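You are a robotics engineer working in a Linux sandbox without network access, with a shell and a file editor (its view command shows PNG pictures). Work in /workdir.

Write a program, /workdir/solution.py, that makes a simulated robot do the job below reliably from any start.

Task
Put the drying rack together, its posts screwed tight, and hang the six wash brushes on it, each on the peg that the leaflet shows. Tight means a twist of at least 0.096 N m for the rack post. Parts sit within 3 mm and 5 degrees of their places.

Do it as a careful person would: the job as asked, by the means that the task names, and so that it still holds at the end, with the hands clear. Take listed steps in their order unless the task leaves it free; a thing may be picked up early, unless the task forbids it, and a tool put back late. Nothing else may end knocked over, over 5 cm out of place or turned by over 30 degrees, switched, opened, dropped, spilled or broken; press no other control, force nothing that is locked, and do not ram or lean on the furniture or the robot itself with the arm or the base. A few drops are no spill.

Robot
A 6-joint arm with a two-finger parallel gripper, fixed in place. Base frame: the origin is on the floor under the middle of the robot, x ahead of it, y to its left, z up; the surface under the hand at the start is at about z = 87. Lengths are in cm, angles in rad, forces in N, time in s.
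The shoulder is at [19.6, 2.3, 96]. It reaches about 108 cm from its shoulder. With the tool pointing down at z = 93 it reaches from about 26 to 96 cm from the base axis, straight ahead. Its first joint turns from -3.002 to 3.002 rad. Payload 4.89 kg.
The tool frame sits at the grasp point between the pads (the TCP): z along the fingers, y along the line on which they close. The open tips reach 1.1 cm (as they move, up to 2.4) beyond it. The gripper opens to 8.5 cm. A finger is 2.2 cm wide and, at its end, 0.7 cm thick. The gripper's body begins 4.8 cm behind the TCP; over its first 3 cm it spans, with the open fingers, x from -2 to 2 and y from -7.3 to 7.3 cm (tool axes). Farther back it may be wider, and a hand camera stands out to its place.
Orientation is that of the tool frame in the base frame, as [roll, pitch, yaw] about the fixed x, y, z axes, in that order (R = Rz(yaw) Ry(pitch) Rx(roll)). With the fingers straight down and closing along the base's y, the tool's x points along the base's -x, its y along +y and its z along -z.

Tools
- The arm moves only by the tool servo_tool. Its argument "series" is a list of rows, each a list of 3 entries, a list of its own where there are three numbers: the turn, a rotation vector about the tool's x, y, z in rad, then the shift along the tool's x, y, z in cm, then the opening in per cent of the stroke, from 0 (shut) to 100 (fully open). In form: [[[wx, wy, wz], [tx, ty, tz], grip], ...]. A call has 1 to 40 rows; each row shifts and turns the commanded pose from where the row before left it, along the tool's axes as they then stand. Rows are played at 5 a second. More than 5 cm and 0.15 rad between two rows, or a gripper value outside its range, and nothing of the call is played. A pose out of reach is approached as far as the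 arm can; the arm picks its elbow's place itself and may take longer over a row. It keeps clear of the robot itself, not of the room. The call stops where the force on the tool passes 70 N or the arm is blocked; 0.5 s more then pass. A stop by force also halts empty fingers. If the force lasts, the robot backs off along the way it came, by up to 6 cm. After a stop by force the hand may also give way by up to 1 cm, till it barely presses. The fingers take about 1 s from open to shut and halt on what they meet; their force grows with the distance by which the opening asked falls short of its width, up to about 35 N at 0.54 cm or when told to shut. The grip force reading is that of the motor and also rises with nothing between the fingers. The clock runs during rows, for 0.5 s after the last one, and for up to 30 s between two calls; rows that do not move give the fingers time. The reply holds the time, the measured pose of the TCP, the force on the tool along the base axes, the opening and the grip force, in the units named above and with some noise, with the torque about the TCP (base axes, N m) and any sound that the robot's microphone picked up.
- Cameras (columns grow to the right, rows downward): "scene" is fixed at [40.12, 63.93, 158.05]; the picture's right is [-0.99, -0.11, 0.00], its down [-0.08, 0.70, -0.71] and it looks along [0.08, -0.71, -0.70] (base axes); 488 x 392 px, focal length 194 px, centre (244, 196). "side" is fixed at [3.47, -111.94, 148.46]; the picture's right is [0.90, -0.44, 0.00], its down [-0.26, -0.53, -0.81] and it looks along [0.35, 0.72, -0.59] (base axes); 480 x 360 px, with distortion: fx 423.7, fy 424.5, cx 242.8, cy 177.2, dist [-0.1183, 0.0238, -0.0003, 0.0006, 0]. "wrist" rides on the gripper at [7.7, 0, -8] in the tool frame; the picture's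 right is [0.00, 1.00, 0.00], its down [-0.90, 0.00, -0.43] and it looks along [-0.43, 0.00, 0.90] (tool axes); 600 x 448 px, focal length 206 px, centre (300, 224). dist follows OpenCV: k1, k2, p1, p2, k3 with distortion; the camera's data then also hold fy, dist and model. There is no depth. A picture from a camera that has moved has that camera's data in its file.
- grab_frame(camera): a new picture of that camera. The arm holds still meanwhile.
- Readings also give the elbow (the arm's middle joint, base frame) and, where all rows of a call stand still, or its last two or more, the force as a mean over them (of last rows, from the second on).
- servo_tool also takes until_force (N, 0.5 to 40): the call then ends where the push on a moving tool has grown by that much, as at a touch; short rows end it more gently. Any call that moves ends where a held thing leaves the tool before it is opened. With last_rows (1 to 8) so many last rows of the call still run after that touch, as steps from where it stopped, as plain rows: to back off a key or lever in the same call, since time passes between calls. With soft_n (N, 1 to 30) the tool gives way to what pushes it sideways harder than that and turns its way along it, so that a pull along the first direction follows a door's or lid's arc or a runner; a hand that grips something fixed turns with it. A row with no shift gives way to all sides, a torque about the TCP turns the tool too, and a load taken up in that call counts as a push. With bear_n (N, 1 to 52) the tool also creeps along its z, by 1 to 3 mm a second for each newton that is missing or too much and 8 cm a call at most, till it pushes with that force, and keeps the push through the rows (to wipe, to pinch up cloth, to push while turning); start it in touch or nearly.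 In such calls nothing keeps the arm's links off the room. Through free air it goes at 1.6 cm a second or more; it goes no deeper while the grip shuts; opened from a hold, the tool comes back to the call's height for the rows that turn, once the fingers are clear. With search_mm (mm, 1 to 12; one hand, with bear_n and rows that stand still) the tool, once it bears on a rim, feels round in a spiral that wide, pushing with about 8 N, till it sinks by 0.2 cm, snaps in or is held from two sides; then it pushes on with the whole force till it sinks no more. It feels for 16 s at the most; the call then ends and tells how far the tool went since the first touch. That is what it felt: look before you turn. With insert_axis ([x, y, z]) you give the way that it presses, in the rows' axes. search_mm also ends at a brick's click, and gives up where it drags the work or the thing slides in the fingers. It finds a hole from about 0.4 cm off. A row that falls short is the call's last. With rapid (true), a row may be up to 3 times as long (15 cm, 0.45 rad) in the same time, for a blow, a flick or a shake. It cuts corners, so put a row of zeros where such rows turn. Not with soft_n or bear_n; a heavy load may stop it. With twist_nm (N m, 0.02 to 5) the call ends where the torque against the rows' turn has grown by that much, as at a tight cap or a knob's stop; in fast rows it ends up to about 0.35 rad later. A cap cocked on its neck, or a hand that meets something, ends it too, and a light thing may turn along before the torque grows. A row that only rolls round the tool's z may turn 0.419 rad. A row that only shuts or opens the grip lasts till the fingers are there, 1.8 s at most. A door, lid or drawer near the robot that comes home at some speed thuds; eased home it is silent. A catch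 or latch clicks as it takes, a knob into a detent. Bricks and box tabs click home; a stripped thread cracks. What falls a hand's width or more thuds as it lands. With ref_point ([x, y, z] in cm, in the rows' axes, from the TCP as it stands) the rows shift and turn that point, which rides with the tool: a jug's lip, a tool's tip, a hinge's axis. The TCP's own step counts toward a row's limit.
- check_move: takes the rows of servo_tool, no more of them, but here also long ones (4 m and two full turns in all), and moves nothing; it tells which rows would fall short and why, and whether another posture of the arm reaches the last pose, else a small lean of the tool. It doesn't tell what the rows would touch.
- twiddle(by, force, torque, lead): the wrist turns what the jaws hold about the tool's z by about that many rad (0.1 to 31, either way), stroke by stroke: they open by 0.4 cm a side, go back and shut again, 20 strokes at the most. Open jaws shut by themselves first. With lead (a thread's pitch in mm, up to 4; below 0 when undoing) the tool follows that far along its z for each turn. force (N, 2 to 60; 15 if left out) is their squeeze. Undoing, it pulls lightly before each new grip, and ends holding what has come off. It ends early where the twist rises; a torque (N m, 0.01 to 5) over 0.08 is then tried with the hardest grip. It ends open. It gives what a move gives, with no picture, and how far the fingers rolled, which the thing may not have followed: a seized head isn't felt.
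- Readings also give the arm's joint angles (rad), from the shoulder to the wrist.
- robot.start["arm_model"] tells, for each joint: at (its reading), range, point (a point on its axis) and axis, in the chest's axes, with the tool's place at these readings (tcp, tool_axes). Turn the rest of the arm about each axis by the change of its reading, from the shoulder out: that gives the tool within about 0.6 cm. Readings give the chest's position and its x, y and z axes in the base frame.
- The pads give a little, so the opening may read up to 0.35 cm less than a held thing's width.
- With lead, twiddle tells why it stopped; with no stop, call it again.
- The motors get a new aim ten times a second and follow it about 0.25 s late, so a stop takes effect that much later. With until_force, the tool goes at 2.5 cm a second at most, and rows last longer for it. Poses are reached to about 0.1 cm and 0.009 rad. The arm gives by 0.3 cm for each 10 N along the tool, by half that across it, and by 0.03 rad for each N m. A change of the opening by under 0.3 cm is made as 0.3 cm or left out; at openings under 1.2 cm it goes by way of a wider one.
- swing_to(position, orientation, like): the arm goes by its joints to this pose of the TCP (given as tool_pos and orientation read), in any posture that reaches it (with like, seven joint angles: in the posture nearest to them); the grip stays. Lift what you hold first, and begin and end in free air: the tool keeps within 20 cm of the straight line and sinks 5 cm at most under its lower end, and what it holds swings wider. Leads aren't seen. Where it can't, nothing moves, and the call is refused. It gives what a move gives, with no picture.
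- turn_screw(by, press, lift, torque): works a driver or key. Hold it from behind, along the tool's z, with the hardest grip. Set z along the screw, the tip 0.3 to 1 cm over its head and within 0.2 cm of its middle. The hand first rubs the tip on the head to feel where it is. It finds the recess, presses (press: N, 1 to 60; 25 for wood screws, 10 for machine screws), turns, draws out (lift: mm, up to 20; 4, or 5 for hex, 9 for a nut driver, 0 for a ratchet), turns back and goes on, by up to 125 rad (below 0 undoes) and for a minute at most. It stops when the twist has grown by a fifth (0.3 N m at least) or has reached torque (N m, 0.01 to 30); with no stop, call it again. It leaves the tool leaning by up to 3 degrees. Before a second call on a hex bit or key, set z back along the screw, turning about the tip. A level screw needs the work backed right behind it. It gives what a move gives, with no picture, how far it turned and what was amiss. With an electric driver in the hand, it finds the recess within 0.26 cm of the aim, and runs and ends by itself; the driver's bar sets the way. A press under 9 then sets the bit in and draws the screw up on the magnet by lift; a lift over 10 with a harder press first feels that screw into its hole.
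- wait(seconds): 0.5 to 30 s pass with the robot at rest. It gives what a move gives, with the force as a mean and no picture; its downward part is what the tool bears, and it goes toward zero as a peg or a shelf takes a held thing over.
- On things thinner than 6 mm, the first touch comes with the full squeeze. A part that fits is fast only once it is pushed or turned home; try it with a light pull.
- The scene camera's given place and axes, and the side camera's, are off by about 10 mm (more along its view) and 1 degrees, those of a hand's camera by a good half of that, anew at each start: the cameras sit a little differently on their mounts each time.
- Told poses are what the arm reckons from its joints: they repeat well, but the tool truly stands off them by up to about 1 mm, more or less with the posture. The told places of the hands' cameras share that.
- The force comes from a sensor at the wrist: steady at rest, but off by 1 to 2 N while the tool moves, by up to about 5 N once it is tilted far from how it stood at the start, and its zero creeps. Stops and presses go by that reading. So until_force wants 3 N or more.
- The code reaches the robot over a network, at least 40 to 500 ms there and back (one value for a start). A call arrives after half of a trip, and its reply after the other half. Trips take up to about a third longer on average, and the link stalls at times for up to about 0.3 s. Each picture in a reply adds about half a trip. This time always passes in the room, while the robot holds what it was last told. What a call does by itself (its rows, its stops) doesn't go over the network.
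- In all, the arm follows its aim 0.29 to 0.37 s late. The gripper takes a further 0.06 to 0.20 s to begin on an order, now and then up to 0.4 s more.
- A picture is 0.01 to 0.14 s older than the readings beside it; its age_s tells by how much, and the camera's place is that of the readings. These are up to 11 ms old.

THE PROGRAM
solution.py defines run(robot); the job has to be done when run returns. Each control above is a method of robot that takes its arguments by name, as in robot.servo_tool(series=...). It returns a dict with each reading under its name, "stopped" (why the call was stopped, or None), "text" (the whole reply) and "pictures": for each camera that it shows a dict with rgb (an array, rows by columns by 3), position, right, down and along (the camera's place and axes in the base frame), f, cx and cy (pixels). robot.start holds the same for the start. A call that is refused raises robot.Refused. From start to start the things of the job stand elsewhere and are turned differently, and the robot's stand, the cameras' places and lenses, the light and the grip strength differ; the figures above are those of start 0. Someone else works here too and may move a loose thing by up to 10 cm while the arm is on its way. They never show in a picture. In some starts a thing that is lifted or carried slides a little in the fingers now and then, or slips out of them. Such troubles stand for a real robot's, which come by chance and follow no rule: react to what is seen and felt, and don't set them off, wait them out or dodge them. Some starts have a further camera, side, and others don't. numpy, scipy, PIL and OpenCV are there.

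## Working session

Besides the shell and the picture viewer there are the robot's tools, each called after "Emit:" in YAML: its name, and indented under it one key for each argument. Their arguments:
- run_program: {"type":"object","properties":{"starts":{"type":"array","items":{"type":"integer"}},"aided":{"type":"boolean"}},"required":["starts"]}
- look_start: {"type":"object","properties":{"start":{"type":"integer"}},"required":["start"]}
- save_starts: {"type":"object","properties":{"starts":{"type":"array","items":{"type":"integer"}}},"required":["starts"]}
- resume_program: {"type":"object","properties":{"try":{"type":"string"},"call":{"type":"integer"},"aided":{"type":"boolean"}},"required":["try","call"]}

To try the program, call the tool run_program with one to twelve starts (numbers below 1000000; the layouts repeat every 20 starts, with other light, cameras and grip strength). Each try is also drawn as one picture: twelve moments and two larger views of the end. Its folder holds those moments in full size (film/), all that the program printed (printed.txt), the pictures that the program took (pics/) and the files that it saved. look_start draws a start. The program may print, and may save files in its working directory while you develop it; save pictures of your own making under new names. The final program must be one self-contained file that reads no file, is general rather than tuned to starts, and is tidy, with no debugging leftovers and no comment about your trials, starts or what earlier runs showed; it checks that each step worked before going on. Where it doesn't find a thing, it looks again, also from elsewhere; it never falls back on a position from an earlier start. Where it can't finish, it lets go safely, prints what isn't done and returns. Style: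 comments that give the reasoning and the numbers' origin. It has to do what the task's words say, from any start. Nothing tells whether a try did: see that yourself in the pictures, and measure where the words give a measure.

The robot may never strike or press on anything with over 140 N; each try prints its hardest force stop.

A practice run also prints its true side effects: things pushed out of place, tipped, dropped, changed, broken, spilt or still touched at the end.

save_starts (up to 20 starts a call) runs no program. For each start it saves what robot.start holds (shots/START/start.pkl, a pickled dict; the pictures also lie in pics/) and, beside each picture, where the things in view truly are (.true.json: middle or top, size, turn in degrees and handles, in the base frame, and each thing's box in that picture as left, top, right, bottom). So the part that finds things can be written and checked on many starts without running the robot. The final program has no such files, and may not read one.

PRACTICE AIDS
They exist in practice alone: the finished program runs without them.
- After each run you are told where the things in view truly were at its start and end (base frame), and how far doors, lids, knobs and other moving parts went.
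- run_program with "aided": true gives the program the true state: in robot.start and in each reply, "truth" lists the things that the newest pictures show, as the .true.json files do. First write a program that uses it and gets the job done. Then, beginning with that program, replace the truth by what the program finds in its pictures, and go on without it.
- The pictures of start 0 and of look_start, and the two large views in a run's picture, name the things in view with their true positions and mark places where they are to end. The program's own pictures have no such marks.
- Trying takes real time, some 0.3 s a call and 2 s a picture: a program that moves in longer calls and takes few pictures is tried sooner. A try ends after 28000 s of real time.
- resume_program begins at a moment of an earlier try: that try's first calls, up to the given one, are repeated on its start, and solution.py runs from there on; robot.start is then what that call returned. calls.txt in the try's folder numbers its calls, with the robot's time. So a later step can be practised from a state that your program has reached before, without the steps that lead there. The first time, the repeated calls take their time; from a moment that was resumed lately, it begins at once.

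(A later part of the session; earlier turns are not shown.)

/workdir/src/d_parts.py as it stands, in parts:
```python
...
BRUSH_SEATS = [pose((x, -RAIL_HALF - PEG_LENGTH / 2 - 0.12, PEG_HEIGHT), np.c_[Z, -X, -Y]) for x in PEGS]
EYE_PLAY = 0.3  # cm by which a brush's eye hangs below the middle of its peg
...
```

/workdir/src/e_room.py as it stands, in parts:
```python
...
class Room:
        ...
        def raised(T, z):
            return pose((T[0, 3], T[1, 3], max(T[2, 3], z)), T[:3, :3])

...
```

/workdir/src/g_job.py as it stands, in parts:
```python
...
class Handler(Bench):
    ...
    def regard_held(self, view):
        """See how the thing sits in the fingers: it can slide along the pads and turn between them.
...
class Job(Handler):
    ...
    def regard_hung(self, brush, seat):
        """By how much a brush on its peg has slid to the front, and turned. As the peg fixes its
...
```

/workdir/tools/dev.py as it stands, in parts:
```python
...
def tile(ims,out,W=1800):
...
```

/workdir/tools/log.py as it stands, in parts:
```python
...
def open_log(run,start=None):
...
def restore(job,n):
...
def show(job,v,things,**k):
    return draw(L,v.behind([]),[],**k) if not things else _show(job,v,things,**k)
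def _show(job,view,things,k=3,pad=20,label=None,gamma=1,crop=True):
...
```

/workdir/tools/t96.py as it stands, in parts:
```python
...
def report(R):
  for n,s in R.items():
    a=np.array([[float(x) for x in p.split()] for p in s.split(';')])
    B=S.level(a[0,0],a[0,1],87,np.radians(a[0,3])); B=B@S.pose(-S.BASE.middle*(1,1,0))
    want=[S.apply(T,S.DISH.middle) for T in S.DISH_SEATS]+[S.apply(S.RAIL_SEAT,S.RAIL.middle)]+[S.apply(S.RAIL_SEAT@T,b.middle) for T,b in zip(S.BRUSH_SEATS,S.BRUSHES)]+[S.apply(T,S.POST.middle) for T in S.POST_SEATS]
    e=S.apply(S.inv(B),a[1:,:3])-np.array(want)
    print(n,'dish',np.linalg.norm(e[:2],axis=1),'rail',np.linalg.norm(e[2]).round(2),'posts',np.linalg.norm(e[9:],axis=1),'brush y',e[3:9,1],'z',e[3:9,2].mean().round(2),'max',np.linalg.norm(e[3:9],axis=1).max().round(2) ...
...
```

Emit:
run_program:
  starts: [577,597,617,637]

```text
start 577: the program ran to its end; ended at 862 s after 318 calls; force stops 0; side effects: none; picture: runs/096_start577/film.png
truly, at the start (base frame, cm): drying rack base middle [27.0, -67.8, 88.6], turned -144.0 degrees; drip dish middle [27.0, -51.7, 87.8], turned -129.0 degrees; drip dish middle [14.3, -63.9, 87.8], turned -136.0 degrees; peg rail middle [15.1, -50.1, 87.8], turned -140.0 degrees; red wash brush middle [38.8, -36.7, 88.5], turned -133.0 degrees; yellow wash brush middle [47.3, -27.8, 88.5], turned -133.0 degrees; green wash brush middle [33.5, -43.0, 88.5], turned -133.0 degrees; blue wash brush middle [44.8, -31.0, 88.5], turned -133.0 degrees; white wash brush middle [36.6, -40.2, 88.5], turned -133.0 degrees; black wash brush middle [42.3, -34.3, 88.5], turned -133.0 degrees; rack post middle [47.9, -46.6, 97.6], turned -122.0 degrees; rack post middle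 [44.5, -52.0, 97.6], turned -122.0 degrees; dropper middle [8.5, -76.4, 87.7], turned 155.0 degrees
truly, at the end (base frame, cm): drying rack base middle [27.1, -67.8, 88.6], turned -144.0 degrees; drip dish middle [30.8, -63.1, 89.1], turned -144.0 degrees; drip dish middle [21.3, -69.9, 89.1], turned -144.0 degrees; peg rail middle [27.6, -68.6, 106.6], turned -144.0 degrees; red wash brush middle [34.5, -62.0, 99.6], turned -145.0 degrees; yellow wash brush middle [31.3, -64.2, 99.8], turned -146.0 degrees; green wash brush middle [28.4, -66.6, 100.0], turned -144.0 degrees; blue wash brush middle [25.4, -68.9, 100.2], turned -143.0 degrees; white wash brush middle [22.5, -71.2, 100.4], turned -144.0 degrees; black wash brush middle [18.9, -72.9, 100.6], turned -150.0 degrees; rack post middle [34.7, -65.4, 98.4], turned 7.0 degrees; rack post middle [22.4, -74.3, 98.4], turned 7.0 degrees; drying rack leaflet middle [43.7, -78.4, 100.3], turned -134.0 degrees; dropper middle [8.5, -76.4, 87.7], turned 155.0 degrees; post holder middle [46.2, -49.3, 88.1], turned -122.0 degrees; lid middle [62.2, -53.7, 103.7], turned 135.0 degrees
truly, parts that move: art cupboard drawer slides from 0 (shut) to 445 (open) mm: 0 at the start, 0 to 0 on the way, 0 at the end
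  fit white brush v[92] s0.70 l0.67 n272 step [ 0.209  0.21  -0.026 -0.009 -0.04   0.004] mid [ 22.372 -70.891 100.703]
      fit black brush v[91] s0.76 l0.57 n183 step [-0.241 -0.052 -0.311 -0.004  0.037  0.022] mid [ 18.905 -73.196 100.453]
      fit black brush v[92] s0.59 l0.43 n245 step [-0.037 -0.094  0.114 -0.003  0.008 -0.003] mid [ 18.834 -72.92  100.653]
The rack is built, and the brushes hang on it.
                                                                                                                                                                                                                                                                                                                                                                                                                                                                                                                                                                                                                                                                                                                                                                                                                                                                                                                                                                                                                                                                                                                                                                                                                                                                                                                                                                                                                                                                                                                                                                                                                                                                                                                                                                                                                                                                                                                                                                            
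#230 white brush: the white brush has to be taken another way
#267 black brush: the black brush has to be taken another way
#291 black brush: the black brush met the peg's knob
cpu 89

start 597: the program ran to its end; ended at 813 s after 271 calls; force stops 0; side effects: none; picture: runs/096_start597/film.png
truly, at the start (base frame, cm): drying rack base middle [27.0, -67.8, 88.6], turned -144.0 degrees; drip dish middle [27.0, -51.7, 87.8], turned -129.0 degrees; drip dish middle [14.3, -63.9, 87.8], turned -136.0 degrees; peg rail middle [15.1, -50.1, 87.8], turned -140.0 degrees; red wash brush middle [38.8, -36.7, 88.5], turned -133.0 degrees; yellow wash brush middle [47.3, -27.8, 88.5], turned -133.0 degrees; green wash brush middle [33.5, -43.0, 88.5], turned -133.0 degrees; blue wash brush middle [44.8, -31.0, 88.5], turned -133.0 degrees; white wash brush middle [36.6, -40.2, 88.5], turned -133.0 degrees; black wash brush middle [42.3, -34.3, 88.5], turned -133.0 degrees; rack post middle [47.9, -46.6, 97.6], turned -122.0 degrees; rack post middle [44.5, -52.0, 97.6], turned -122.0 degrees; brush rest middle [41.1, -36.0, 87.6], turned -133.0 degrees; lid middle [62.2, -53.7, 103.7], turned 135.0 degrees; post holder middle [46.2, -49.3, 88.1], turned -122.0 degrees; glass storage jar middle [62.2, -53.7, 95.2], turned 135.0 degrees
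truly, at the end (base frame, cm): drying rack base middle [27.0, -67.8, 88.6], turned -144.0 degrees; drip dish middle [30.8, -63.1, 89.1], turned -144.0 degrees; drip dish middle [21.3, -69.8, 89.1], turned -144.0 degrees; peg rail middle [27.5, -68.5, 106.6], turned -144.0 degrees; red wash brush middle [34.4, -61.8, 99.7], turned -145.0 degrees; yellow wash brush middle [31.4, -64.0, 99.9], turned -144.0 degrees; green wash brush middle [28.3, -66.2, 100.1], turned -144.0 degrees; blue wash brush middle [25.1, -68.3, 100.3], turned -144.0 degrees; white wash brush middle [22.1, -70.7, 100.5], turned -144.0 degrees; black wash brush middle [18.9, -72.8, 100.7], turned -145.0 degrees; rack post middle [34.6, -65.4, 98.4], turned 12.0 degrees; rack post middle [22.2, -74.3, 98.4], turned 3.0 degrees; drying rack leaflet middle [43.7, -78.4, 100.3], turned -134.0 degrees; dropper middle [8.5, -76.4, 87.7], turned 155.0 degrees; post holder middle [46.2, -49.3, 88.1], turned -122.0 degrees; lid middle [62.2, -53.7, 103.7], turned 135.0 degrees
truly, parts that move: art cupboard drawer slides from 0 (shut) to 445 (open) mm: 0 at the start, 0 to 0 on the way, 0 at the end
05  0.026 -0.004] mid [ 24.988 -68.707 100.067]
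      fit white brush v[77] s0.68 l0.95 n179 step [ 0.047  0.    -0.007 -0.001  0.002 -0.005] mid [ 22.004 -70.732 100.517]
      fit white brush v[78] s0.69 l0.46 n267 step [-0.072  0.038 -0.05   0.048 -0.     0.004] mid [ 22.024 -70.79  100.397]
      fit black brush v[77] s0.73 l0.62 n190 step [-0.176 -0.009 -0.254  0.011  0.02  -0.002] mid [ 18.973 -73.076 100.495]
      fit black brush v[78] s0.65 l0.30 n242 step [-0.134 -0.272 -0.198  0.022  0.013  0.008] mid [ 18.706 -73.252 100.536]
The rack is built, and the brushes hang on it.
                                                                                                                                                                                                                                                                                                                                                                                                                                                                                                                                                                                                                                                                                                                                                                                                                                                                                                                                                                                                                                                                                                                                                                                                                                                                                                                                                                                                                                                                                                                                                                                                                                                                                                                                                                                                                                                                                                                                 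                                           

cpu 84

start 617: the program ran to its end; ended at 904 s after 295 calls; force stops 0; side effects: none; picture: runs/096_start617/film.png
truly, at the start (base frame, cm): drying rack base middle [27.0, -67.8, 88.6], turned -144.0 degrees; drip dish middle [27.0, -51.7, 87.8], turned -129.0 degrees; drip dish middle [14.3, -63.9, 87.8], turned -136.0 degrees; peg rail middle [15.1, -50.1, 87.8], turned -140.0 degrees; red wash brush middle [38.8, -36.7, 88.5], turned -133.0 degrees; yellow wash brush middle [47.3, -27.8, 88.5], turned -133.0 degrees; green wash brush middle [33.5, -43.0, 88.5], turned -133.0 degrees; blue wash brush middle [44.8, -31.0, 88.5], turned -133.0 degrees; white wash brush middle [36.6, -40.2, 88.5], turned -133.0 degrees; black wash brush middle [42.3, -34.3, 88.5], turned -133.0 degrees; rack post middle [47.9, -46.6, 97.6], turned -122.0 degrees; rack post middle [44.5, -52.0, 97.6], turned -122.0 degrees; dropper middle [8.5, -76.4, 87.7], turned 155.0 degrees; brush rest middle [41.1, -36.0, 87.6], turned -133.0 degrees; post holder middle [46.2, -49.3, 88.1], turned -122.0 degrees
truly, at the end (base frame, cm): drying rack base middle [27.0, -67.9, 88.6], turned -145.0 degrees; drip dish middle [30.7, -63.2, 89.1], turned -145.0 degrees; drip dish middle [21.4, -69.9, 89.1], turned -145.0 degrees; peg rail middle [27.5, -68.6, 106.6], turned -145.0 degrees; red wash brush middle [34.4, -61.9, 99.6], turned -145.0 degrees; yellow wash brush middle [31.4, -64.3, 99.8], turned -145.0 degrees; green wash brush middle [28.3, -66.5, 100.0], turned -145.0 degrees; blue wash brush middle [25.2, -68.5, 100.2], turned -144.0 degrees; white wash brush middle [22.2, -70.9, 100.4], turned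 -145.0 degrees; black wash brush middle [19.1, -73.2, 100.6], turned -145.0 degrees; rack post middle [34.7, -65.5, 98.4], turned 4.0 degrees; rack post middle [22.3, -74.3, 98.4], turned 3.0 degrees; drying rack leaflet middle [43.7, -78.4, 100.3], turned -134.0 degrees; dropper middle [8.5, -76.4, 87.7], turned 155.0 degrees; post holder middle [46.2, -49.3, 88.1], turned -122.0 degrees; lid middle [62.2, -53.7, 103.7], turned 135.0 degrees
truly, parts that move: art cupboard drawer slides from 0 (shut) to 445 (open) mm: 0 at the start, 0 to 0 on the way, 0 at the end
008 -0.007  0.001] mid [ 22.043 -70.834 100.636]
      fit white brush v[88] s0.64 l0.52 n266 step [ 0.002  0.033 -0.054  0.042 -0.01  -0.   ] mid [ 22.172 -70.875 100.502]
      fit black brush v[87] s0.71 l0.81 n185 step [-0.209 -0.06  -0.58   0.002  0.016  0.001] mid [ 19.205 -73.441 100.492]
      fit black brush v[88] s0.54 l0.37 n246 step [ 0.115 -0.151 -0.379  0.012  0.009  0.013] mid [ 18.982 -73.396 100.816]
The rack is built, and the brushes hang on it.
                                                                                                                                                                                                                                                                                                                                                                                                                                                                                                                                                                                                                                                                                                                                                                                                                                                                                                                                                                                                                                                                                                                                                                                                                                                                                                                                                                                                         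                                                                                                                                                                                                                                                                                                                                                                                                                                                                                                                                                                   
#216 white brush: the white brush has to be taken another way
#252 black brush: the black brush has to be taken another way
cpu 87

start 637: the program ran to its end; ended at 782 s after 256 calls; force stops 0; side effects: none; picture: runs/096_start637/film.png
truly, at the start (base frame, cm): drying rack base middle [27.0, -67.8, 88.6], turned -144.0 degrees; drip dish middle [27.0, -51.7, 87.8], turned -129.0 degrees; drip dish middle [14.3, -63.9, 87.8], turned -136.0 degrees; peg rail middle [15.1, -50.1, 87.8], turned -140.0 degrees; red wash brush middle [38.8, -36.7, 88.5], turned -133.0 degrees; yellow wash brush middle [47.3, -27.8, 88.5], turned -133.0 degrees; green wash brush middle [33.5, -43.0, 88.5], turned -133.0 degrees; blue wash brush middle [44.8, -31.0, 88.5], turned -133.0 degrees; white wash brush middle [36.6, -40.2, 88.5], turned -133.0 degrees; black wash brush middle [42.3, -34.3, 88.5], turned -133.0 degrees; rack post middle [47.9, -46.6, 97.6], turned -122.0 degrees; rack post middle [44.5, -52.0, 97.6], turned -122.0 degrees; saucer middle [-9.9, -91.9, 88.0], turned 135.0 degrees; dropper middle [8.5, -76.4, 87.7], turned 155.0 degrees; saucer middle [-21.9, -103.9, 88.0], turned 135.0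 degrees
truly, at the end (base frame, cm): drying rack base middle [27.0, -67.9, 88.6], turned -144.0 degrees; drip dish middle [30.7, -63.1, 89.1], turned -145.0 degrees; drip dish middle [21.3, -69.9, 89.1], turned -144.0 degrees; peg rail middle [27.6, -68.6, 106.6], turned -144.0 degrees; red wash brush middle [34.5, -62.0, 99.6], turned -144.0 degrees; yellow wash brush middle [31.6, -64.4, 99.8], turned -144.0 degrees; green wash brush middle [28.4, -66.6, 100.0], turned -144.0 degrees; blue wash brush middle [25.3, -68.8, 100.2], turned -144.0 degrees; white wash brush middle [22.3, -71.2, 100.4], turned -144.0 degrees; black wash brush middle [19.2, -73.3, 100.6], turned -144.0 degrees; rack post middle [34.7, -65.4, 98.4], turned 5.0 degrees; rack post middle [22.3, -74.3, 98.4], turned 3.0 degrees; drying rack leaflet middle [43.7, -78.4, 100.3], turned -134.0 degrees; post holder middle [46.2, -49.3, 88.1], turned -122.0 degrees; dropper middle [8.5, -76.4, 87.7], turned 155.0 degrees; brush rest middle [41.1, -36.0, 87.6], turned -133.0 degrees
truly, parts that move: art cupboard drawer slides from 0 (shut) to 445 (open) mm: 0 at the start, 0 to 0 on the way, 0 at the end
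18 -0.018 -0.   ] mid [ 25.326 -68.978 100.113]
      fit white brush v[74] s0.79 l0.96 n196 step [ 0.156 -0.053  0.116 -0.001 -0.04   0.01 ] mid [ 22.135 -70.962 100.63 ]
      fit white brush v[75] s0.71 l0.67 n237 step [ 0.036 -0.084 -0.307  0.037 -0.008 -0.001] mid [ 22.299 -71.136 100.506]
      fit black brush v[74] s0.74 l0.66 n147 step [-0.035 -0.028 -0.191  0.001 -0.029  0.004] mid [ 19.239 -73.345 100.637]
      fit black brush v[75] s0.73 l0.41 n247 step [-0.116 -0.119 -0.332  0.009 -0.026  0.014] mid [ 19.195 -73.526 100.557]
The rack is built, and the brushes hang on it.
                                                                                                                                                                                                                                                                                                                                                                                                                                                                                                                                                                                                                                                                                                                                                                                                                                                                                                                                                                                                                                                                                                                                                                                                                                                                                                                                                                                                                                                                                                                                                                                                                                                                                                                                                                                                                                                                                 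                                                                                           

cpu 79
```

```bash
cd /workdir && cat tools/t_093.py | head -70; awk '/^== white brush/{c++} c>=1' runs/096_start577/printed.txt | grep -v "fit black brush v\[[0-9]*\] s0\.[0-4]\|fit white brush v\[[0-9]*\] s0\.[0-4]" | grep "^==\|#\|offset\|brush:" | cut -c1-175 | sed -n 1,140p
```

```text
import sys
sys.path.insert(0,'/workdir/tools')
from t96 import report
R={
564:"47.4 -58.1 88.6 -85;45.2 -52.6 89.1 -85;46.2 -64.1 89.1 -85;48.3 -58.1 106.6 -85;46.2 -48.7 99.6 -84;46.6 -52.5 99.8 -85;46.9 -56.3 100.0 -85;47.2 -60.1 100.2 -85;47.6 -63.8 100.4 -85;47.7 -67.7 100.6 -85;49.2 -50.4 98.4 0;50.6 -65.5 98.4 0",
566:"55.6 -58.3 88.6 -92;54.1 -52.4 89.1 -92;53.7 -64.0 89.1 -91;56.5 -58.4 106.6 -92;55.5 -48.9 99.6 -92;55.3 -52.6 99.8 -93;55.2 -56.4 100.0 -93;55.1 -60.2 100.2 -92;55.1 -64.0 100.4 -92;54.7 -67.9 100.6 -92;58.3 -50.8 98.4 0;57.8 -66.0 98.4 0",
567:"44.5 -64.3 88.6 -91;42.9 -58.5 89.1 -91;42.7 -70.0 89.1 -91;45.4 -64.3 106.6 -91;44.4 -54.8 99.6 -91;44.1 -58.6 99.8 -92;44.1 -62.4 100.0 -90;44.0 -66.2 100.2 -91;44.1 -70.0 100.4 -91;43.8 -73.8 100.6 -91;47.2 -56.7 98.4 0;46.9 -71.9 98.4 0",
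568:"49.9 -53.7 88.6 -92;48.3 -47.9 89.1 -91;48.0 -59.5 89.1 -92;50.8 -53.8 106.6 -92;49.5 -44.2 99.6 -91;49.6 -48.0 99.8 -91;49.4 -51.8 100.0 -92;49.3 -55.6 100.2 -92;49.4 -59.5 100.4 -91;49.0 -63.2 100.6 -92;52.6 -46.2 98.4 0;52.2 -61.4 98.4 0",
569:"35.4 -63.2 88.6 -134;38.2 -57.8 89.1 -134;30.2 -66.3 89.1 -134;36.0 -63.8 106.6 -134;41.7 -56.1 99.6 -134;39.0 -58.9 99.8 -134;36.5 -61.7 100.0 -134;33.8 -64.4 100.2 -134;31.2 -67.1 100.4 -134;28.6 -69.8 100.6 -133;42.5 -59.5 98.4 0;31.9 -70.4 98.4 0",
570:"78.5 -29.7 88.6 -92;77.0 -23.9 89.1 -92;76.6 -35.5 89.1 88;79.4 -29.7 106.6 -92;78.5 -20.2 99.6 -92;78.4 -24.0 99.8 -92;78.1 -27.8 100.0 -92;78.3 -31.6 100.2 -92;77.9 -35.4 100.4 -93;77.5 -39.1 100.6 -92;81.3 -22.2 98.4 0;80.7 -37.4 98.4 0",
572:"38.0 -68.4 88.6 -137;41.1 -63.2 89.1 43;32.6 -71.1 89.1 -137;38.6 -69.0 106.6 -137;44.7 -61.6 99.6 -137;42.0 -64.3 99.8 -137;39.2 -66.8 100.1 -137;36.4 -69.5 100.2 -137;33.8 -72.1 100.4 -137;30.8 -74.7 100.7 -137;45.3 -65.1 98.4 0;34.1 -75.4 98.4 0",
573:"47.8 -51.1 88.6 -91;46.3 -45.3 89.1 -92;46.0 -56.8 89.1 -91;48.7 -51.2 106.6 -91;47.7 -41.6 99.7 -92;47.3 -45.4 99.9 -90;47.2 -49.2 100.1 -93;47.1 -53.0 100.3 -92;47.4 -56.8 100.5 -91;46.9 -60.6 100.7 -91;50.5 -43.6 98.4 0;50.1 -58.8 98.4 0",
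574:"45.7 -63.6 88.6 -85;43.5 -58.1 89.1 -85;44.5 -69.5 89.1 -85;46.6 -63.6 106.6 -85;44.5 -54.2 99.6 -84;44.9 -58.0 99.8 -85;45.2 -61.8 100.0 -85;45.6 -65.6 100.2 -86;45.9 -69.4 100.4 -85;46.2 -73.1 100.6 -85;47.5 -55.9 98.4 0;48.8 -71.0 98.4 0",
575:"43.4 -63.7 88.6 -77;40.4 -58.5 89.1 -76;43.1 -69.7 89.1 -77;44.3 -63.5 106.6 -77;40.7 -54.6 99.6 -76;41.6 -58.3 99.8 -77;42.5 -62.0 100.0 -78;43.4 -65.7 100.2 -77;44.3 -69.4 100.4 -77;45.1 -73.1 100.6 -77;44.1 -55.8 98.4 0;47.6 -70.6 98.4 0",
577:"27.0 -67.9 88.6 -144;30.8 -63.1 89.1 -144;21.3 -69.8 89.1 -144;27.5 -68.6 106.6 -144;34.5 -61.9 99.6 -144;31.5 -64.4 99.9 -144;28.2 -66.4 100.0 -144;25.3 -68.6 100.2 -144;22.2 -70.9 100.4 -144;19.1 -73.0 100.6 -144;34.7 -65.5 98.4 0;22.3 -74.3 98.4 0",
578:"48.5 -58.5 88.6 -87;46.5 -52.8 89.1 -87;47.1 -64.4 89.1 -87;49.4 -58.4 106.6 -87;47.7 -49.0 99.6 -87;47.9 -52.7 99.8 -87;47.9 -56.5 100.0 -87;48.3 -60.4 100.2 -87;48.6 -64.2 100.4 -87;48.8 -67.9 100.6 -87;50.6 -50.8 98.4 0;51.4 -65.9 98.4 0",
}
report(R)
== white brush #219 cpu 66
    #220 servo t678 35  [39.26, -42.79, 95.74] F [-0.1, -0.9, 0.1] M [0.1, 0.0, -0.01] ff 0.0 w 2.76  
    #221 view 60
    #222 servo t680 3  [39.25, -42.78, 94.75] F [0.1, -0.6, 0.6] M [0.07, 0.02, 0.01] ff 0.1 w 2.76  
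    #223 servo t683 10 {'until_force': 6.0} [39.27, -42.83, 90.83] F [-0.1, -0.7, 0.6] M [0.08, -0.02, 0.01] ff 0.0 w 2.76  
    #224 servo t685 2  [39.27, -42.83, 90.83] F [-0.1, -0.7, 0.5] M [0.09, -0.02, 0.0] ff 40.8 w 1.35  
    #225 servo t686 4  [39.26, -42.82, 92.79] F [0.2, -0.6, 0.1] M [0.07, 0.03, -0.02] ff 40.8 w 1.35  
    #226 view 61
    #227 servo t691 10  [21.6, -60.41, 92.7] F [0.4, -0.6, -0.1] M [0.06, 0.07, 0.0] ff 41.0 w 1.32  
    #228 servo t694 17 {'until_force': 4.0} [21.55, -60.36, 89.64] F [0.1, -0.7, 1.1] M [0.04, 0.01, 0.0] ff 41.1 w 1.32 stopped in row 14: the force on the tool changed by as
    #229 servo t696 2  [21.55, -60.36, 89.64] F [0.3, -0.8, 0.5] M [0.1, 0.05, 0.0] ff 0.0 w 2.73  
    #230 servo t698 6  [21.6, -60.44, 94.65] F [-0.1, -0.8, -0.1] M [0.11, -0.01, -0.01] ff 0.2 w 2.73  
white brush: the white brush has to be taken another way
    #231 servo t700 7  [18.75, -57.01, 111.46] F [-0.5, -0.2, 0.2] M [0.02, -0.05, 0.0] ff 0.0 w 2.73  
    #232 view 62
    #233 servo t704 15  [19.41, -56.68, 111.49] F [-0.8, -1.1, 0.4] M [0.14, -0.12, 0.0] ff 0.1 w 2.73  
    #234 view 63
    #235 servo t709 15  [19.94, -57.7, 100.75] F [-0.8, 0.4, 0.2] M [-0.07, -0.08, 0.02] ff 0.0 w 2.73  
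    #236 view 64
    #237 servo t713 15  [18.73, -57.85, 100.78] F [-0.4, -0.9, 0.1] M [0.09, -0.04, 0.01] ff 0.1 w 2.73  
    #238 view 65
    #239 servo t717 12  [21.4, -60.21, 94.54] F [0.2, -0.8, 0.3] M [0.09, 0.04, 0.01] ff 0.1 w 2.73  
    #240 view 66
    #241 servo t719 3  [21.36, -60.12, 93.56] F [0.0, -0.6, 0.8] M [0.07, -0.02, 0.01] ff 0.2 w 2.73  
    #242 servo t722 9 {'until_force': 6.0} [21.35, -60.12, 89.51] F [-0.3, -1.0, 0.4] M [0.12, -0.04, -0.01] ff 0.1 w 2.73  
    #243 servo t724 2  [21.35, -60.12, 89.51] F [-0.7, -0.7, 0.5] M [0.08, -0.09, 0.0] ff 40.9 w 1.35  
    #244 servo t725 4  [21.37, -60.13, 91.5] F [0.0, -0.7, -0.4] M [0.07, 0.0, -0.02] ff 40.4 w 1.35  
    #245 view 67
    #246 servo t727 2  [19.31, -62.06, 92.23] F [0.1, -0.9, 0.0] M [0.11, 0.02, -0.01] ff 40.8 w 1.35  
    #247 servo t732 19  [18.74, -66.09, 104.26] F [-3.0, 0.8, -2.4] M [-0.28, -0.04, 0.36] ff 40.9 w 1.35  
    #248 view 68
    #249 servo t734 2  [19.48, -66.93, 104.3] F [-3.0, 1.1, -2.6] M [-0.3, -0.04, 0.35] ff 40.9 w 1.35  
    #250 view 69
    #251 servo t736 2  [19.52, -67.03, 104.41] F [-3.2, 1.2, -2.6] M [-0.32, -0.03, 0.36] ff 40.1 w 1.35  
      offset [-0.051 -2.507 -0.021]
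      offset [-0.051 -2.507 -0.021]
      offset [-0.051 -2.507 -0.021]
    #252 servo t740 14 {'until_force': 3.0} [20.89, -69.06, 104.47] F [-3.3, 1.1, -2.5] M [-0.31, -0.03, 0.39] ff 41.5 w 1.35  
      offset [ 0.025 -0.059  0.021]
    #253 servo t742 4  [20.88, -69.07, 104.25] F [-2.9, 1.1, -2.2] M [-0.26, -0.01, 0.34] ff 40.5 w 1.35  
    #254 servo t743 2  [20.87, -69.07, 104.25] F [-3.1, 1.0, -2.4] M [-0.29, -0.04, 0.37] ff 0.1 w 2.73  
    #255 servo t745 6  [18.03, -64.98, 104.15] F [-2.6, 0.6, -2.2] M [-0.27, -0.03, 0.34] ff 0.1 w 2.73  
    #256 view 70
== black brush #256 cpu 72
    #257 servo t755 40  [45.0, -36.88, 94.87] F [0.3, -2.5, 0.3] M [0.3, 0.01, -0.09] ff 0.0 w 2.73  
    #258 view 71
    #259 servo t757 2  [44.67, -36.64, 94.04] F [1.0, -2.2, 0.8] M [0.24, 0.1, -0.05] ff 0.2 w 2.73  
    #260 servo t759 9 {'until_force': 6.0} [43.69, -35.75, 90.28] F [0.8, -2.1, 0.6] M [0.25, 0.09, -0.04] ff 0.0 w 2.73  
    #261 servo t761 2  [43.69, -35.75, 90.28] F [0.3, -1.8, 0.2] M [0.22, 0.03, -0.04] ff 41.3 w 1.41  
    #262 servo t763 4  [43.66, -35.72, 92.24] F [0.8, -1.7, -0.4] M [0.22, 0.12, -0.06] ff 41.3 w 1.41  
    #263 view 72
    #264 servo t768 14  [20.91, -56.18, 92.72] F [-0.3, -1.4, -0.7] M [0.14, 0.02, -0.04] ff 40.9 w 1.41  
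    #265 servo t771 17 {'until_force': 4.0} [20.92, -56.23, 89.66] F [0.1, -1.4, 0.3] M [0.12, -0.01, -0.02] ff 41.0 w 1.41 stopped in row 13: the force on the tool changed by
    #266 servo t773 2  [20.91, -56.23, 89.66] F [-0.3, -1.0, 0.2] M [0.11, -0.02, -0.01] ff 0.1 w 2.67  
    #267 servo t775 7  [22.24, -55.26, 94.32] F [-0.4, -1.0, -0.4] M [0.09, -0.04, -0.03] ff 0.1 w 2.67  
black brush: the black brush has to be taken another way
    #268 servo t780 19  [18.7, -57.21, 111.55] F [-0.3, -0.4, -0.7] M [0.03, -0.05, 0.0] ff 0.1 w 2.64  
    #269 view 73
    #270 servo t784 15  [19.49, -56.72, 111.55] F [-0.6, -0.7, 0.1] M [0.07, -0.09, 0.01] ff 0.1 w 2.67  
    #271 view 74
    #272 servo t788 15  [20.0, -57.92, 100.71] F [-0.9, -0.1, 0.0] M [0.01, -0.12, 0.03] ff 0.0 w 2.64  
    #273 view 75
    #274 servo t792 15  [18.74, -58.09, 100.65] F [-0.2, -0.8, -0.1] M [0.09, -0.02, 0.0] ff 0.0 w 2.64  
    #275 view 76
    #276 servo t796 8  [24.51, -53.62, 93.17] F [-0.2, -2.2, -0.8] M [0.09, 0.1, -0.12] ff 0.1 w 2.64  
    #277 view 77
    #278 servo t798 2  [24.1, -54.02, 92.44] F [-0.4, -2.1, -1.0] M [0.09, 0.12, -0.1] ff 0.1 w 2.64  
    #279 servo t800 10 {'until_force': 6.0} [21.74, -55.71, 89.72] F [-0.6, -2.0, -1.4] M [0.06, 0.12, -0.08] ff 0.1 w 2.64  
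    #280 servo t802 2  [21.74, -55.71, 89.72] F [-0.3, -1.7, -1.2] M [0.04, 0.12, -0.09] ff 41.1 w 1.35  
    #281 servo t804 4  [21.73, -55.7, 91.67] F [-0.5, -2.1, -1.4] M [0.06, 0.1, -0.11] ff 40.7 w 1.35  
    #282 view 78
    #283 servo t810 20  [15.42, -68.02, 103.96] F [-2.0, 1.8, -1.2] M [-0.27, -0.21, 0.08] ff 40.4 w 1.35  
    #284 view 79
    #285 servo t812 2  [16.2, -68.98, 104.13] F [-2.0, 1.1, -1.5] M [-0.26, -0.22, 0.13] ff 40.4 w 1.35  
    #286 view 80
    #287 servo t814 2  [16.28, -69.06, 104.16] F [-2.4, 1.3, -1.7] M [-0.31, -0.26, 0.16] ff 41.0 w 1.35  
    #288 view 81
    #289 servo t817 2  [16.33, -69.16, 104.0] F [-2.3, 1.1, -0.7] M [-0.17, -0.18, 0.18] ff 41.0 w 1.35  
      offset [-0.012 -2.508  0.028]
      offset [-0.012 -2.508  0.028]
      offset [-0.012 -2.508  0.028]
    #290 servo t819 14 {'until_force': 3.0} [16.83, -69.91, 104.02] F [-2.7, 0.9, -1.8] M [-0.23, -0.26, 0.22] ff 40.7 w 1.35 stopped in row 8: the force on the tool changed b
      offset [ 0.023 -1.61   0.04 ]
    #291 servo t820 3  [16.37, -69.25, 104.01] F [-2.1, 1.0, -1.6] M [-0.23, -0.23, 0.16] ff 40.6 w 1.35  
black brush: the black brush met the peg's knob
    #292 servo t822 2  [15.67, -68.25, 103.98] F [-1.9, 1.0, -1.3] M [-0.22, -0.2, 0.14] ff 40.9 w 1.35  
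    #293 view 82
    #294 servo t824 2  [16.35, -69.21, 104.0] F [-2.4, 1.1, -1.3] M [-0.25, -0.22, 0.19] ff 39.8 w 1.35  
    #295 view 83
    #296 servo t827 2  [16.35, -69.2, 103.99] F [-2.7, 1.0, -1.3] M [-0.23, -0.24, 0.21] ff 40.6 w 1.35  
      offset [-0.071 -2.538 -0.   ]
    #297 servo t828 2  [16.34, -69.33, 104.0] F [-2.4, 1.3, -1.4] M [-0.27, -0.23, 0.16] ff 40.5 w 1.35  
      offset [ 0.014 -2.439  0.007]
      offset [ 0.014 -2.439  0.007]
    #298 servo t831 14 {'until_force': 3.0} [17.76, -71.32, 104.07] F [-2.6, 1.3, -2.4] M [-0.24, -0.25, 0.19] ff 41.0 w 1.35  
      offset [ 0.054 -0.003  0.028]
    #299 servo t833 4  [17.75, -71.32, 103.82] F [-2.3, 1.3, -1.4] M [-0.26, -0.23, 0.17] ff 40.7 w 1.35  
    #300 servo t835 2  [17.75, -71.32, 103.83] F [-2.3, 1.6, -1.1] M [-0.27, -0.22, 0.15] ff 0.0 w 2.73  
    #301 servo t837 6  [15.56, -68.23, 107.11] F [-2.7, 1.2, -1.8] M [-0.29, -0.31, 0.19] ff 0.0 w 2.73  
    #302 view 84
== black brush #302 cpu 82
    #303 servo t839 2  [16.08, -69.01, 106.9] F [-2.3, 1.0, -1.2] M [-0.23, -0.23, 0.16] ff 0.1 w 2.73  
    #304 view 85
== white brush #304 cpu 83
    #305 servo t841 3  [18.85, -66.35, 106.09] F [-2.7, 1.0, -1.3] M [-0.23, -0.25, 0.22] ff 0.1 w 2.73  
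    #306 view 86
== blue brush #306 cpu 84
    #307 servo t844 4  [21.49, -63.48, 104.1] F [-3.0, 1.3, -1.8] M [-0.29, -0.17, 0.29] ff 0.0 w 2.73  
    #308 view 87
== green brush #308 cpu 84
    #309 servo t846 3  [24.49, -61.25, 104.14] F [-3.1, 1.3, -2.1] M [-0.33, -0.2, 0.31] ff 0.1 w 2.73  
    #310 view 88
== yellow brush #310 cpu 85
    #311 servo t848 3  [27.57, -59.01, 104.09] F [-3.0, 1.1, -1.5] M [-0.24, -0.16, 0.3] ff 0.2 w 2.73  
    #312 view 89
== red brush #312 cpu 86
    #313 servo t850 3  [30.62, -56.73, 104.12] F [-3.2, 1.3, -1.7] M [-0.26, -0.19, 0.32] ff 0.1 w 2.73  
    #314 view 90
== inspect #314 cpu 86
    #315 servo t858 31  [20.6, -64.55, 114.32] F [-1.8, 1.1, -0.7] M [-0.15, -0.23, 0.0] ff 0.1 w 2.73  
    #316 view 91
    #317 servo t862 10  [25.69, -60.77, 114.27] F [-1.8, 0.1, -0.3] M [-0.09, -0.17, 0.16] ff 0.1 w 2.73  
    #318 view 92
#230 white brush: the white brush has to be taken another way
#267 black brush: the black brush has to be taken another way
#291 black brush: the black brush met the peg's knob
```

```bash
cd /workdir && cat tools/t96.py; cd tools; cat > t175.py <<'E'
from t96 import report
R={
577:"27.1 -67.8 88.6 -144;30.8 -63.1 89.1 -144;21.3 -69.9 89.1 -144;27.6 -68.6 106.6 -144;34.5 -62.0 99.6 -145;31.3 -64.2 99.8 -146;28.4 -66.6 100.0 -144;25.4 -68.9 100.2 -143;22.5 -71.2 100.4 -144;18.9 -72.9 100.6 -150;34.7 -65.4 98.4 0;22.4 -74.3 98.4 0",
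597:"27.0 -67.8 88.6 -144;30.8 -63.1 89.1 -144;21.3 -69.8 89.1 -144;27.5 -68.5 106.6 -144;34.4 -61.8 99.7 -145;31.4 -64.0 99.9 -144;28.3 -66.2 100.1 -144;25.1 -68.3 100.3 -144;22.1 -70.7 100.5 -144;18.9 -72.8 100.7 -145;34.6 -65.4 98.4 0;22.2 -74.3 98.4 0",
617:"27.0 -67.9 88.6 -145;30.7 -63.2 89.1 -145;21.4 -69.9 89.1 -145;27.5 -68.6 106.6 -145;34.4 -61.9 99.6 -145;31.4 -64.3 99.8 -145;28.3 -66.5 100.0 -145;25.2 -68.5 100.2 -144;22.2 -70.9 100.4 -145;19.1 -73.2 100.6 -145;34.7 -65.5 98.4 0;22.3 -74.3 98.4 0",
637:"27.0 -67.9 88.6 -144;30.7 -63.1 89.1 -145;21.3 -69.9 89.1 -144;27.6 -68.6 106.6 -144;34.5 -62.0 99.6 -144;31.6 -64.4 99.8 -144;28.4 -66.6 100.0 -144;25.3 -68.8 100.2 -144;22.3 -71.2 100.4 -144;19.2 -73.3 100.6 -144;34.7 -65.4 98.4 0;22.3 -74.3 98.4 0"}
report(R)
E
python3 t175.py; cat > t176.py <<'E'
from log import *
job=open_log('096_start577'); ims=[]
for n in (78,79,81,83):
    v=restore(job,n); job.regard_held(v); ims.append(_show(job,v,[job.brushes[5],job.rail],k=2,crop=False)[0:760,300:900]) if 0 else ims.append(show(job,v,[job.brushes[5],job.rail],k=2,crop=False)[0:760,300:900])
for n in (84,85):
    v=restore(job,n); job.held=None
    print(n,job.regard_hung.__func__(type('J',(Job,),{'snap':lambda s:v})(job.robot).__class__.__new__(Job),0,0) if 0 else '')
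    job.snap=lambda v=v:v
    print(job.regard_hung(job.brushes[5],raised(BRUSH_SEATS[5],-EYE_PLAY)))
    ims.append(show(job,v,[job.brushes[5],job.rail],k=2,crop=False)[0:760,300:900])
tile(ims,'/workdir/my/x.png')
E
python3 t176.py; sed -n '/#301 servo/,/== white brush #304/p' ../runs/096_start577/printed.txt | cut -c1-170
```

```text
import sys,numpy as np
sys.path.insert(0,'/workdir/my')
import final_056 as S
np.set_printoptions(precision=2,suppress=True,linewidth=200)
# base; dishes; rail; six brushes; posts  (x y z yaw)
R={
345:"43.0 -64.2 88.6 -99;42.3 -58.3 89.1 -99;40.4 -69.7 89.1 -99;43.9 -64.4 106.6 -99;44.0 -54.8 99.6 -99;43.5 -58.6 99.8 -100;43.1 -62.3 100.0 -99;42.3 -66.1 100.2 -99;41.8 -69.7 100.4 -99;41.0 -73.6 100.6 -99;46.7 -57.1 98.4 0;44.3 -72.1 98.4 0",
346:"54.8 -57.5 88.6 -92;53.3 -51.7 89.1 -92;53.0 -63.2 89.1 -92;55.7 -57.5 106.6 -92;54.8 -48.0 99.6 -94;54.9 -51.7 99.8 -91;54.6 -55.5 100.0 -93;54.4 -59.4 100.2 -92;54.4 -63.1 100.4 -92;54.2 -66.9 100.6 -91;57.6 -50.0 98.4 0;57.1 -65.2 98.4 0",
347:"45.3 -64.3 88.6 -92;43.7 -58.5 89.1 -92;43.3 -70.0 89.1 -92;46.2 -64.4 106.6 -92;45.1 -54.9 99.6 -94;44.8 -58.6 99.8 -89;45.0 -62.5 100.0 -90;44.6 -66.2 100.2 -92;44.7 -70.0 100.4 -91;44.3 -73.9 100.6 -93;48.0 -56.8 98.4 0;47.5 -72.0 98.4 0",
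348:"49.9 -53.6 88.6 -90;48.3 -47.9 89.1 -90;48.2 -59.5 89.1 -90;50.8 -53.6 106.6 -90;49.5 -44.2 99.6 -90;49.5 -47.9 99.8 -90;49.6 -51.7 100.0 -90;49.5 -55.6 100.2 -90;49.5 -59.3 100.4 -90;49.2 -63.2 100.6 -91;52.5 -46.1 98.4 0;52.4 -61.3 98.4 0",
349:"35.3 -63.2 88.6 -134;38.2 -57.9 89.1 -134;30.1 -66.2 89.1 -134;36.0 -63.8 106.6 -134;41.6 -56.1 99.6 -133;39.0 -58.9 99.8 -135;36.3 -61.5 100.0 -134;33.8 -64.4 100.2 -135;31.1 -67.1 100.4 -134;28.3 -69.8 100.6 -134;42.4 -59.5 98.4 0;31.8 -70.4 98.4 0",
350:"78.5 -29.6 88.6 -93;77.2 -23.7 89.1 -93;76.6 -35.3 89.1 87;79.5 -29.7 106.6 -93;78.7 -20.1 99.6 -93;78.5 -23.9 99.8 -93;78.3 -27.6 100.0 -93;78.3 -31.6 100.2 -93;78.0 -35.2 100.4 -93;77.7 -39.2 100.6 -93;81.4 -22.2 98.4 0;80.7 -37.3 98.4 0",
351:"78.3 -24.4 88.6 -83;75.9 -18.9 89.1 -83;77.4 -30.4 89.1 -83;79.2 -24.3 106.6 -83;76.7 -15.0 99.6 -82;77.3 -18.8 99.8 -83;77.6 -22.6 100.0 -83;78.1 -26.4 100.2 -83;78.7 -30.2 100.4 -83;79.1 -33.9 100.6 -82;79.8 -16.5 98.4 0;81.8 -31.6 98.4 0",
352:"38.0 -68.4 88.6 -137;41.2 -63.2 89.1 43;32.6 -71.1 89.1 -137;38.6 -69.1 106.6 -137;44.7 -61.6 99.6 -137;41.9 -64.3 99.8 -137;39.1 -66.8 100.0 -137;36.3 -69.4 100.2 -137;33.6 -72.1 100.4 -137;30.7 -74.6 100.6 -137;45.3 -65.0 98.4 0;34.2 -75.4 98.4 0",
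353:"47.8 -51.3 88.6 -91;46.2 -45.5 89.1 -91;46.0 -57.1 89.1 -91;48.7 -51.3 106.6 -91;47.4 -41.8 99.7 -91;47.4 -45.6 99.9 -91;47.3 -49.3 100.1 -91;47.2 -53.2 100.3 -91;47.3 -57.0 100.5 -91;47.0 -60.8 100.7 -91;50.4 -43.7 98.4 0;50.1 -58.9 98.4 0",
354:"46.1 -63.5 88.6 -85;43.9 -57.9 89.1 -85;45.0 -69.4 89.1 -85;47.0 -63.4 106.6 -85;44.7 -54.1 99.6 -84;45.3 -57.9 99.8 -85;45.7 -61.7 100.0 -85;46.0 -65.5 100.2 -85;46.4 -69.3 100.4 -85;46.5 -73.0 100.6 -85;48.0 -55.7 98.4 0;49.3 -70.9 98.4 0",
355:"43.5 -63.7 88.6 -77;40.5 -58.4 89.1 -77;43.1 -69.8 89.1 -77;44.3 -63.5 106.6 -77;40.9 -54.5 99.6 -77;41.9 -58.2 99.8 -77;42.6 -62.0 100.0 -77;43.5 -65.6 100.2 -77;44.4 -69.3 100.4 -77;45.1 -73.2 100.6 -77;44.2 -55.8 98.4 0;47.6 -70.6 98.4 0",
356:"47.4 -62.4 88.6 -83;44.9 -56.9 89.1 -83;46.4 -68.4 89.1 -83;48.3 -62.3 106.6 -83;45.7 -53.1 99.6 -82;46.2 -56.8 99.8 -83;46.8 -60.5 100.0 -83;47.2 -64.3 100.2 -82;48.0 -68.1 100.4 -83;47.9 -72.0 100.6 -83;48.9 -54.6 98.4 0;50.8 -69.6 98.4 0",
}
def report(R):
  for n,s in R.items():
    a=np.array([[float(x) for x in p.split()] for p in s.split(';')])
    B=S.level(a[0,0],a[0,1],87,np.radians(a[0,3])); B=B@S.pose(-S.BASE.middle*(1,1,0))
    want=[S.apply(T,S.DISH.middle) for T in S.DISH_SEATS]+[S.apply(S.RAIL_SEAT,S.RAIL.middle)]+[S.apply(S.RAIL_SEAT@T,b.middle) for T,b in zip(S.BRUSH_SEATS,S.BRUSHES)]+[S.apply(T,S.POST.middle) for T in S.POST_SEATS]
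    e=S.apply(S.inv(B),a[1:,:3])-np.array(want)
    print(n,'dish',np.linalg.norm(e[:2],axis=1),'rail',np.linalg.norm(e[2]).round(2),'posts',np.linalg.norm(e[9:],axis=1),'brush y',e[3:9,1],'z',e[3:9,2].mean().round(2),'max',np.linalg.norm(e[3:9],axis=1).max().round(2),'yaw',np.abs((a[1:10,3]-a[0,3]+90)%180-90).max())
if __name__=='__main__': report(R)
577 dish [0.1  0.14] rail 0.11 posts [0.13 0.1 ] brush y [ 0.13  0.03  0.26  0.36  0.52 -0.22] z -0.37 max 0.64 yaw 6.0
597 dish [0.15 0.06] rail 0.01 posts [0.13 0.11] brush y [-0.03 -0.02 -0.06 -0.24 -0.06 -0.25] z -0.27 max 0.37 yaw 1.0
617 dish [0.09 0.15] rail 0.01 posts [0.1  0.17] brush y [-0.2   0.04  0.07 -0.07  0.17  0.28] z -0.37 max 0.46 yaw 1.0
637 dish [0.05 0.06] rail 0.1 posts [0.14 0.04] brush y [0.11 0.34 0.24 0.2  0.38 0.25] z -0.37 max 0.53 yaw 1.0
84 
(np.float64(0.19042979786802514), np.float64(0.0024763546048412444))
85 
(np.float64(0.20979531230916904), np.float64(-0.04967949734760101))
    #301 servo t837 6  [15.56, -68.23, 107.11] F [-2.7, 1.2, -1.8] M [-0.29, -0.31, 0.19] ff 0.0 w 2.73  
    #302 view 84
      fit base v[84] s0.63 l0.76 n686 step [ 0.005  0.039  0.026  0.002 -0.     0.007] mid [ 27.033 -67.909  88.645]
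      fit rail v[84] s0.66 l0.71 n536 step [-0.004  0.004  0.018  0.012 -0.    -0.   ] mid [ 27.509 -68.543 106.634]
      fit rail v[84] s0.66 l0.71 n536 step [-0.002  0.002  0.037  0.03  -0.    -0.   ] mid [ 27.507 -68.543 106.636]
      fit rail v[84] s0.66 l0.71 n536 step [-0.005  0.005 -0.    -0.012 -0.    -0.   ] mid [ 27.509 -68.542 106.636]
      fit rail v[84] s0.60 l0.71 n532 step [-0.003  0.05  -0.086 -0.047 -0.    -0.   ] mid [ 27.533 -68.577 106.578]
      fit black brush v[84] s0.68 l0.42 n207 step [-0.012 -0.002  0.2    0.002 -0.003  0.009] mid [ 19.016 -73.117 100.652]
      fit black brush v[84] s0.69 l0.42 n207 step [-0.019 -0.011  0.202 -0.017 -0.012  0.007] mid [ 19.048 -73.155 100.647]
== black brush #302 cpu 82
    #303 servo t839 2  [16.08, -69.01, 106.9] F [-2.3, 1.0, -1.2] M [-0.23, -0.23, 0.16] ff 0.1 w 2.73  
    #304 view 85
      fit base v[85] s0.68 l0.70 n686 step [-0.004 -0.013  0.027 -0.002 -0.     0.007] mid [ 27.013 -67.868  88.646]
      fit rail v[85] s0.70 l0.67 n514 step [-0.001  0.001  0.008  0.004 -0.     0.   ] mid [ 27.526 -68.568 106.626]
      fit rail v[85] s0.70 l0.68 n513 step [ 0.    -0.001  0.033  0.033 -0.     0.   ] mid [ 27.526 -68.569 106.626]
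      fit rail v[85] s0.70 l0.67 n514 step [-0.     0.001 -0.002 -0.01  -0.     0.   ] mid [ 27.525 -68.568 106.627]
      fit rail v[85] s0.70 l0.67 n514 step [-0.001  0.009 -0.031 -0.048 -0.    -0.   ] mid [ 27.527 -68.569 106.628]
      fit black brush v[85] s0.74 l0.34 n206 step [-0.014 -0.003  0.225 -0.05  -0.005  0.008] mid [ 19.032 -73.127 100.639]
      fit black brush v[85] s0.74 l0.37 n206 step [-0.048  0.008  0.218 -0.041  0.011  0.012] mid [ 18.976 -73.064 100.603]
== white brush #304 cpu 83
```

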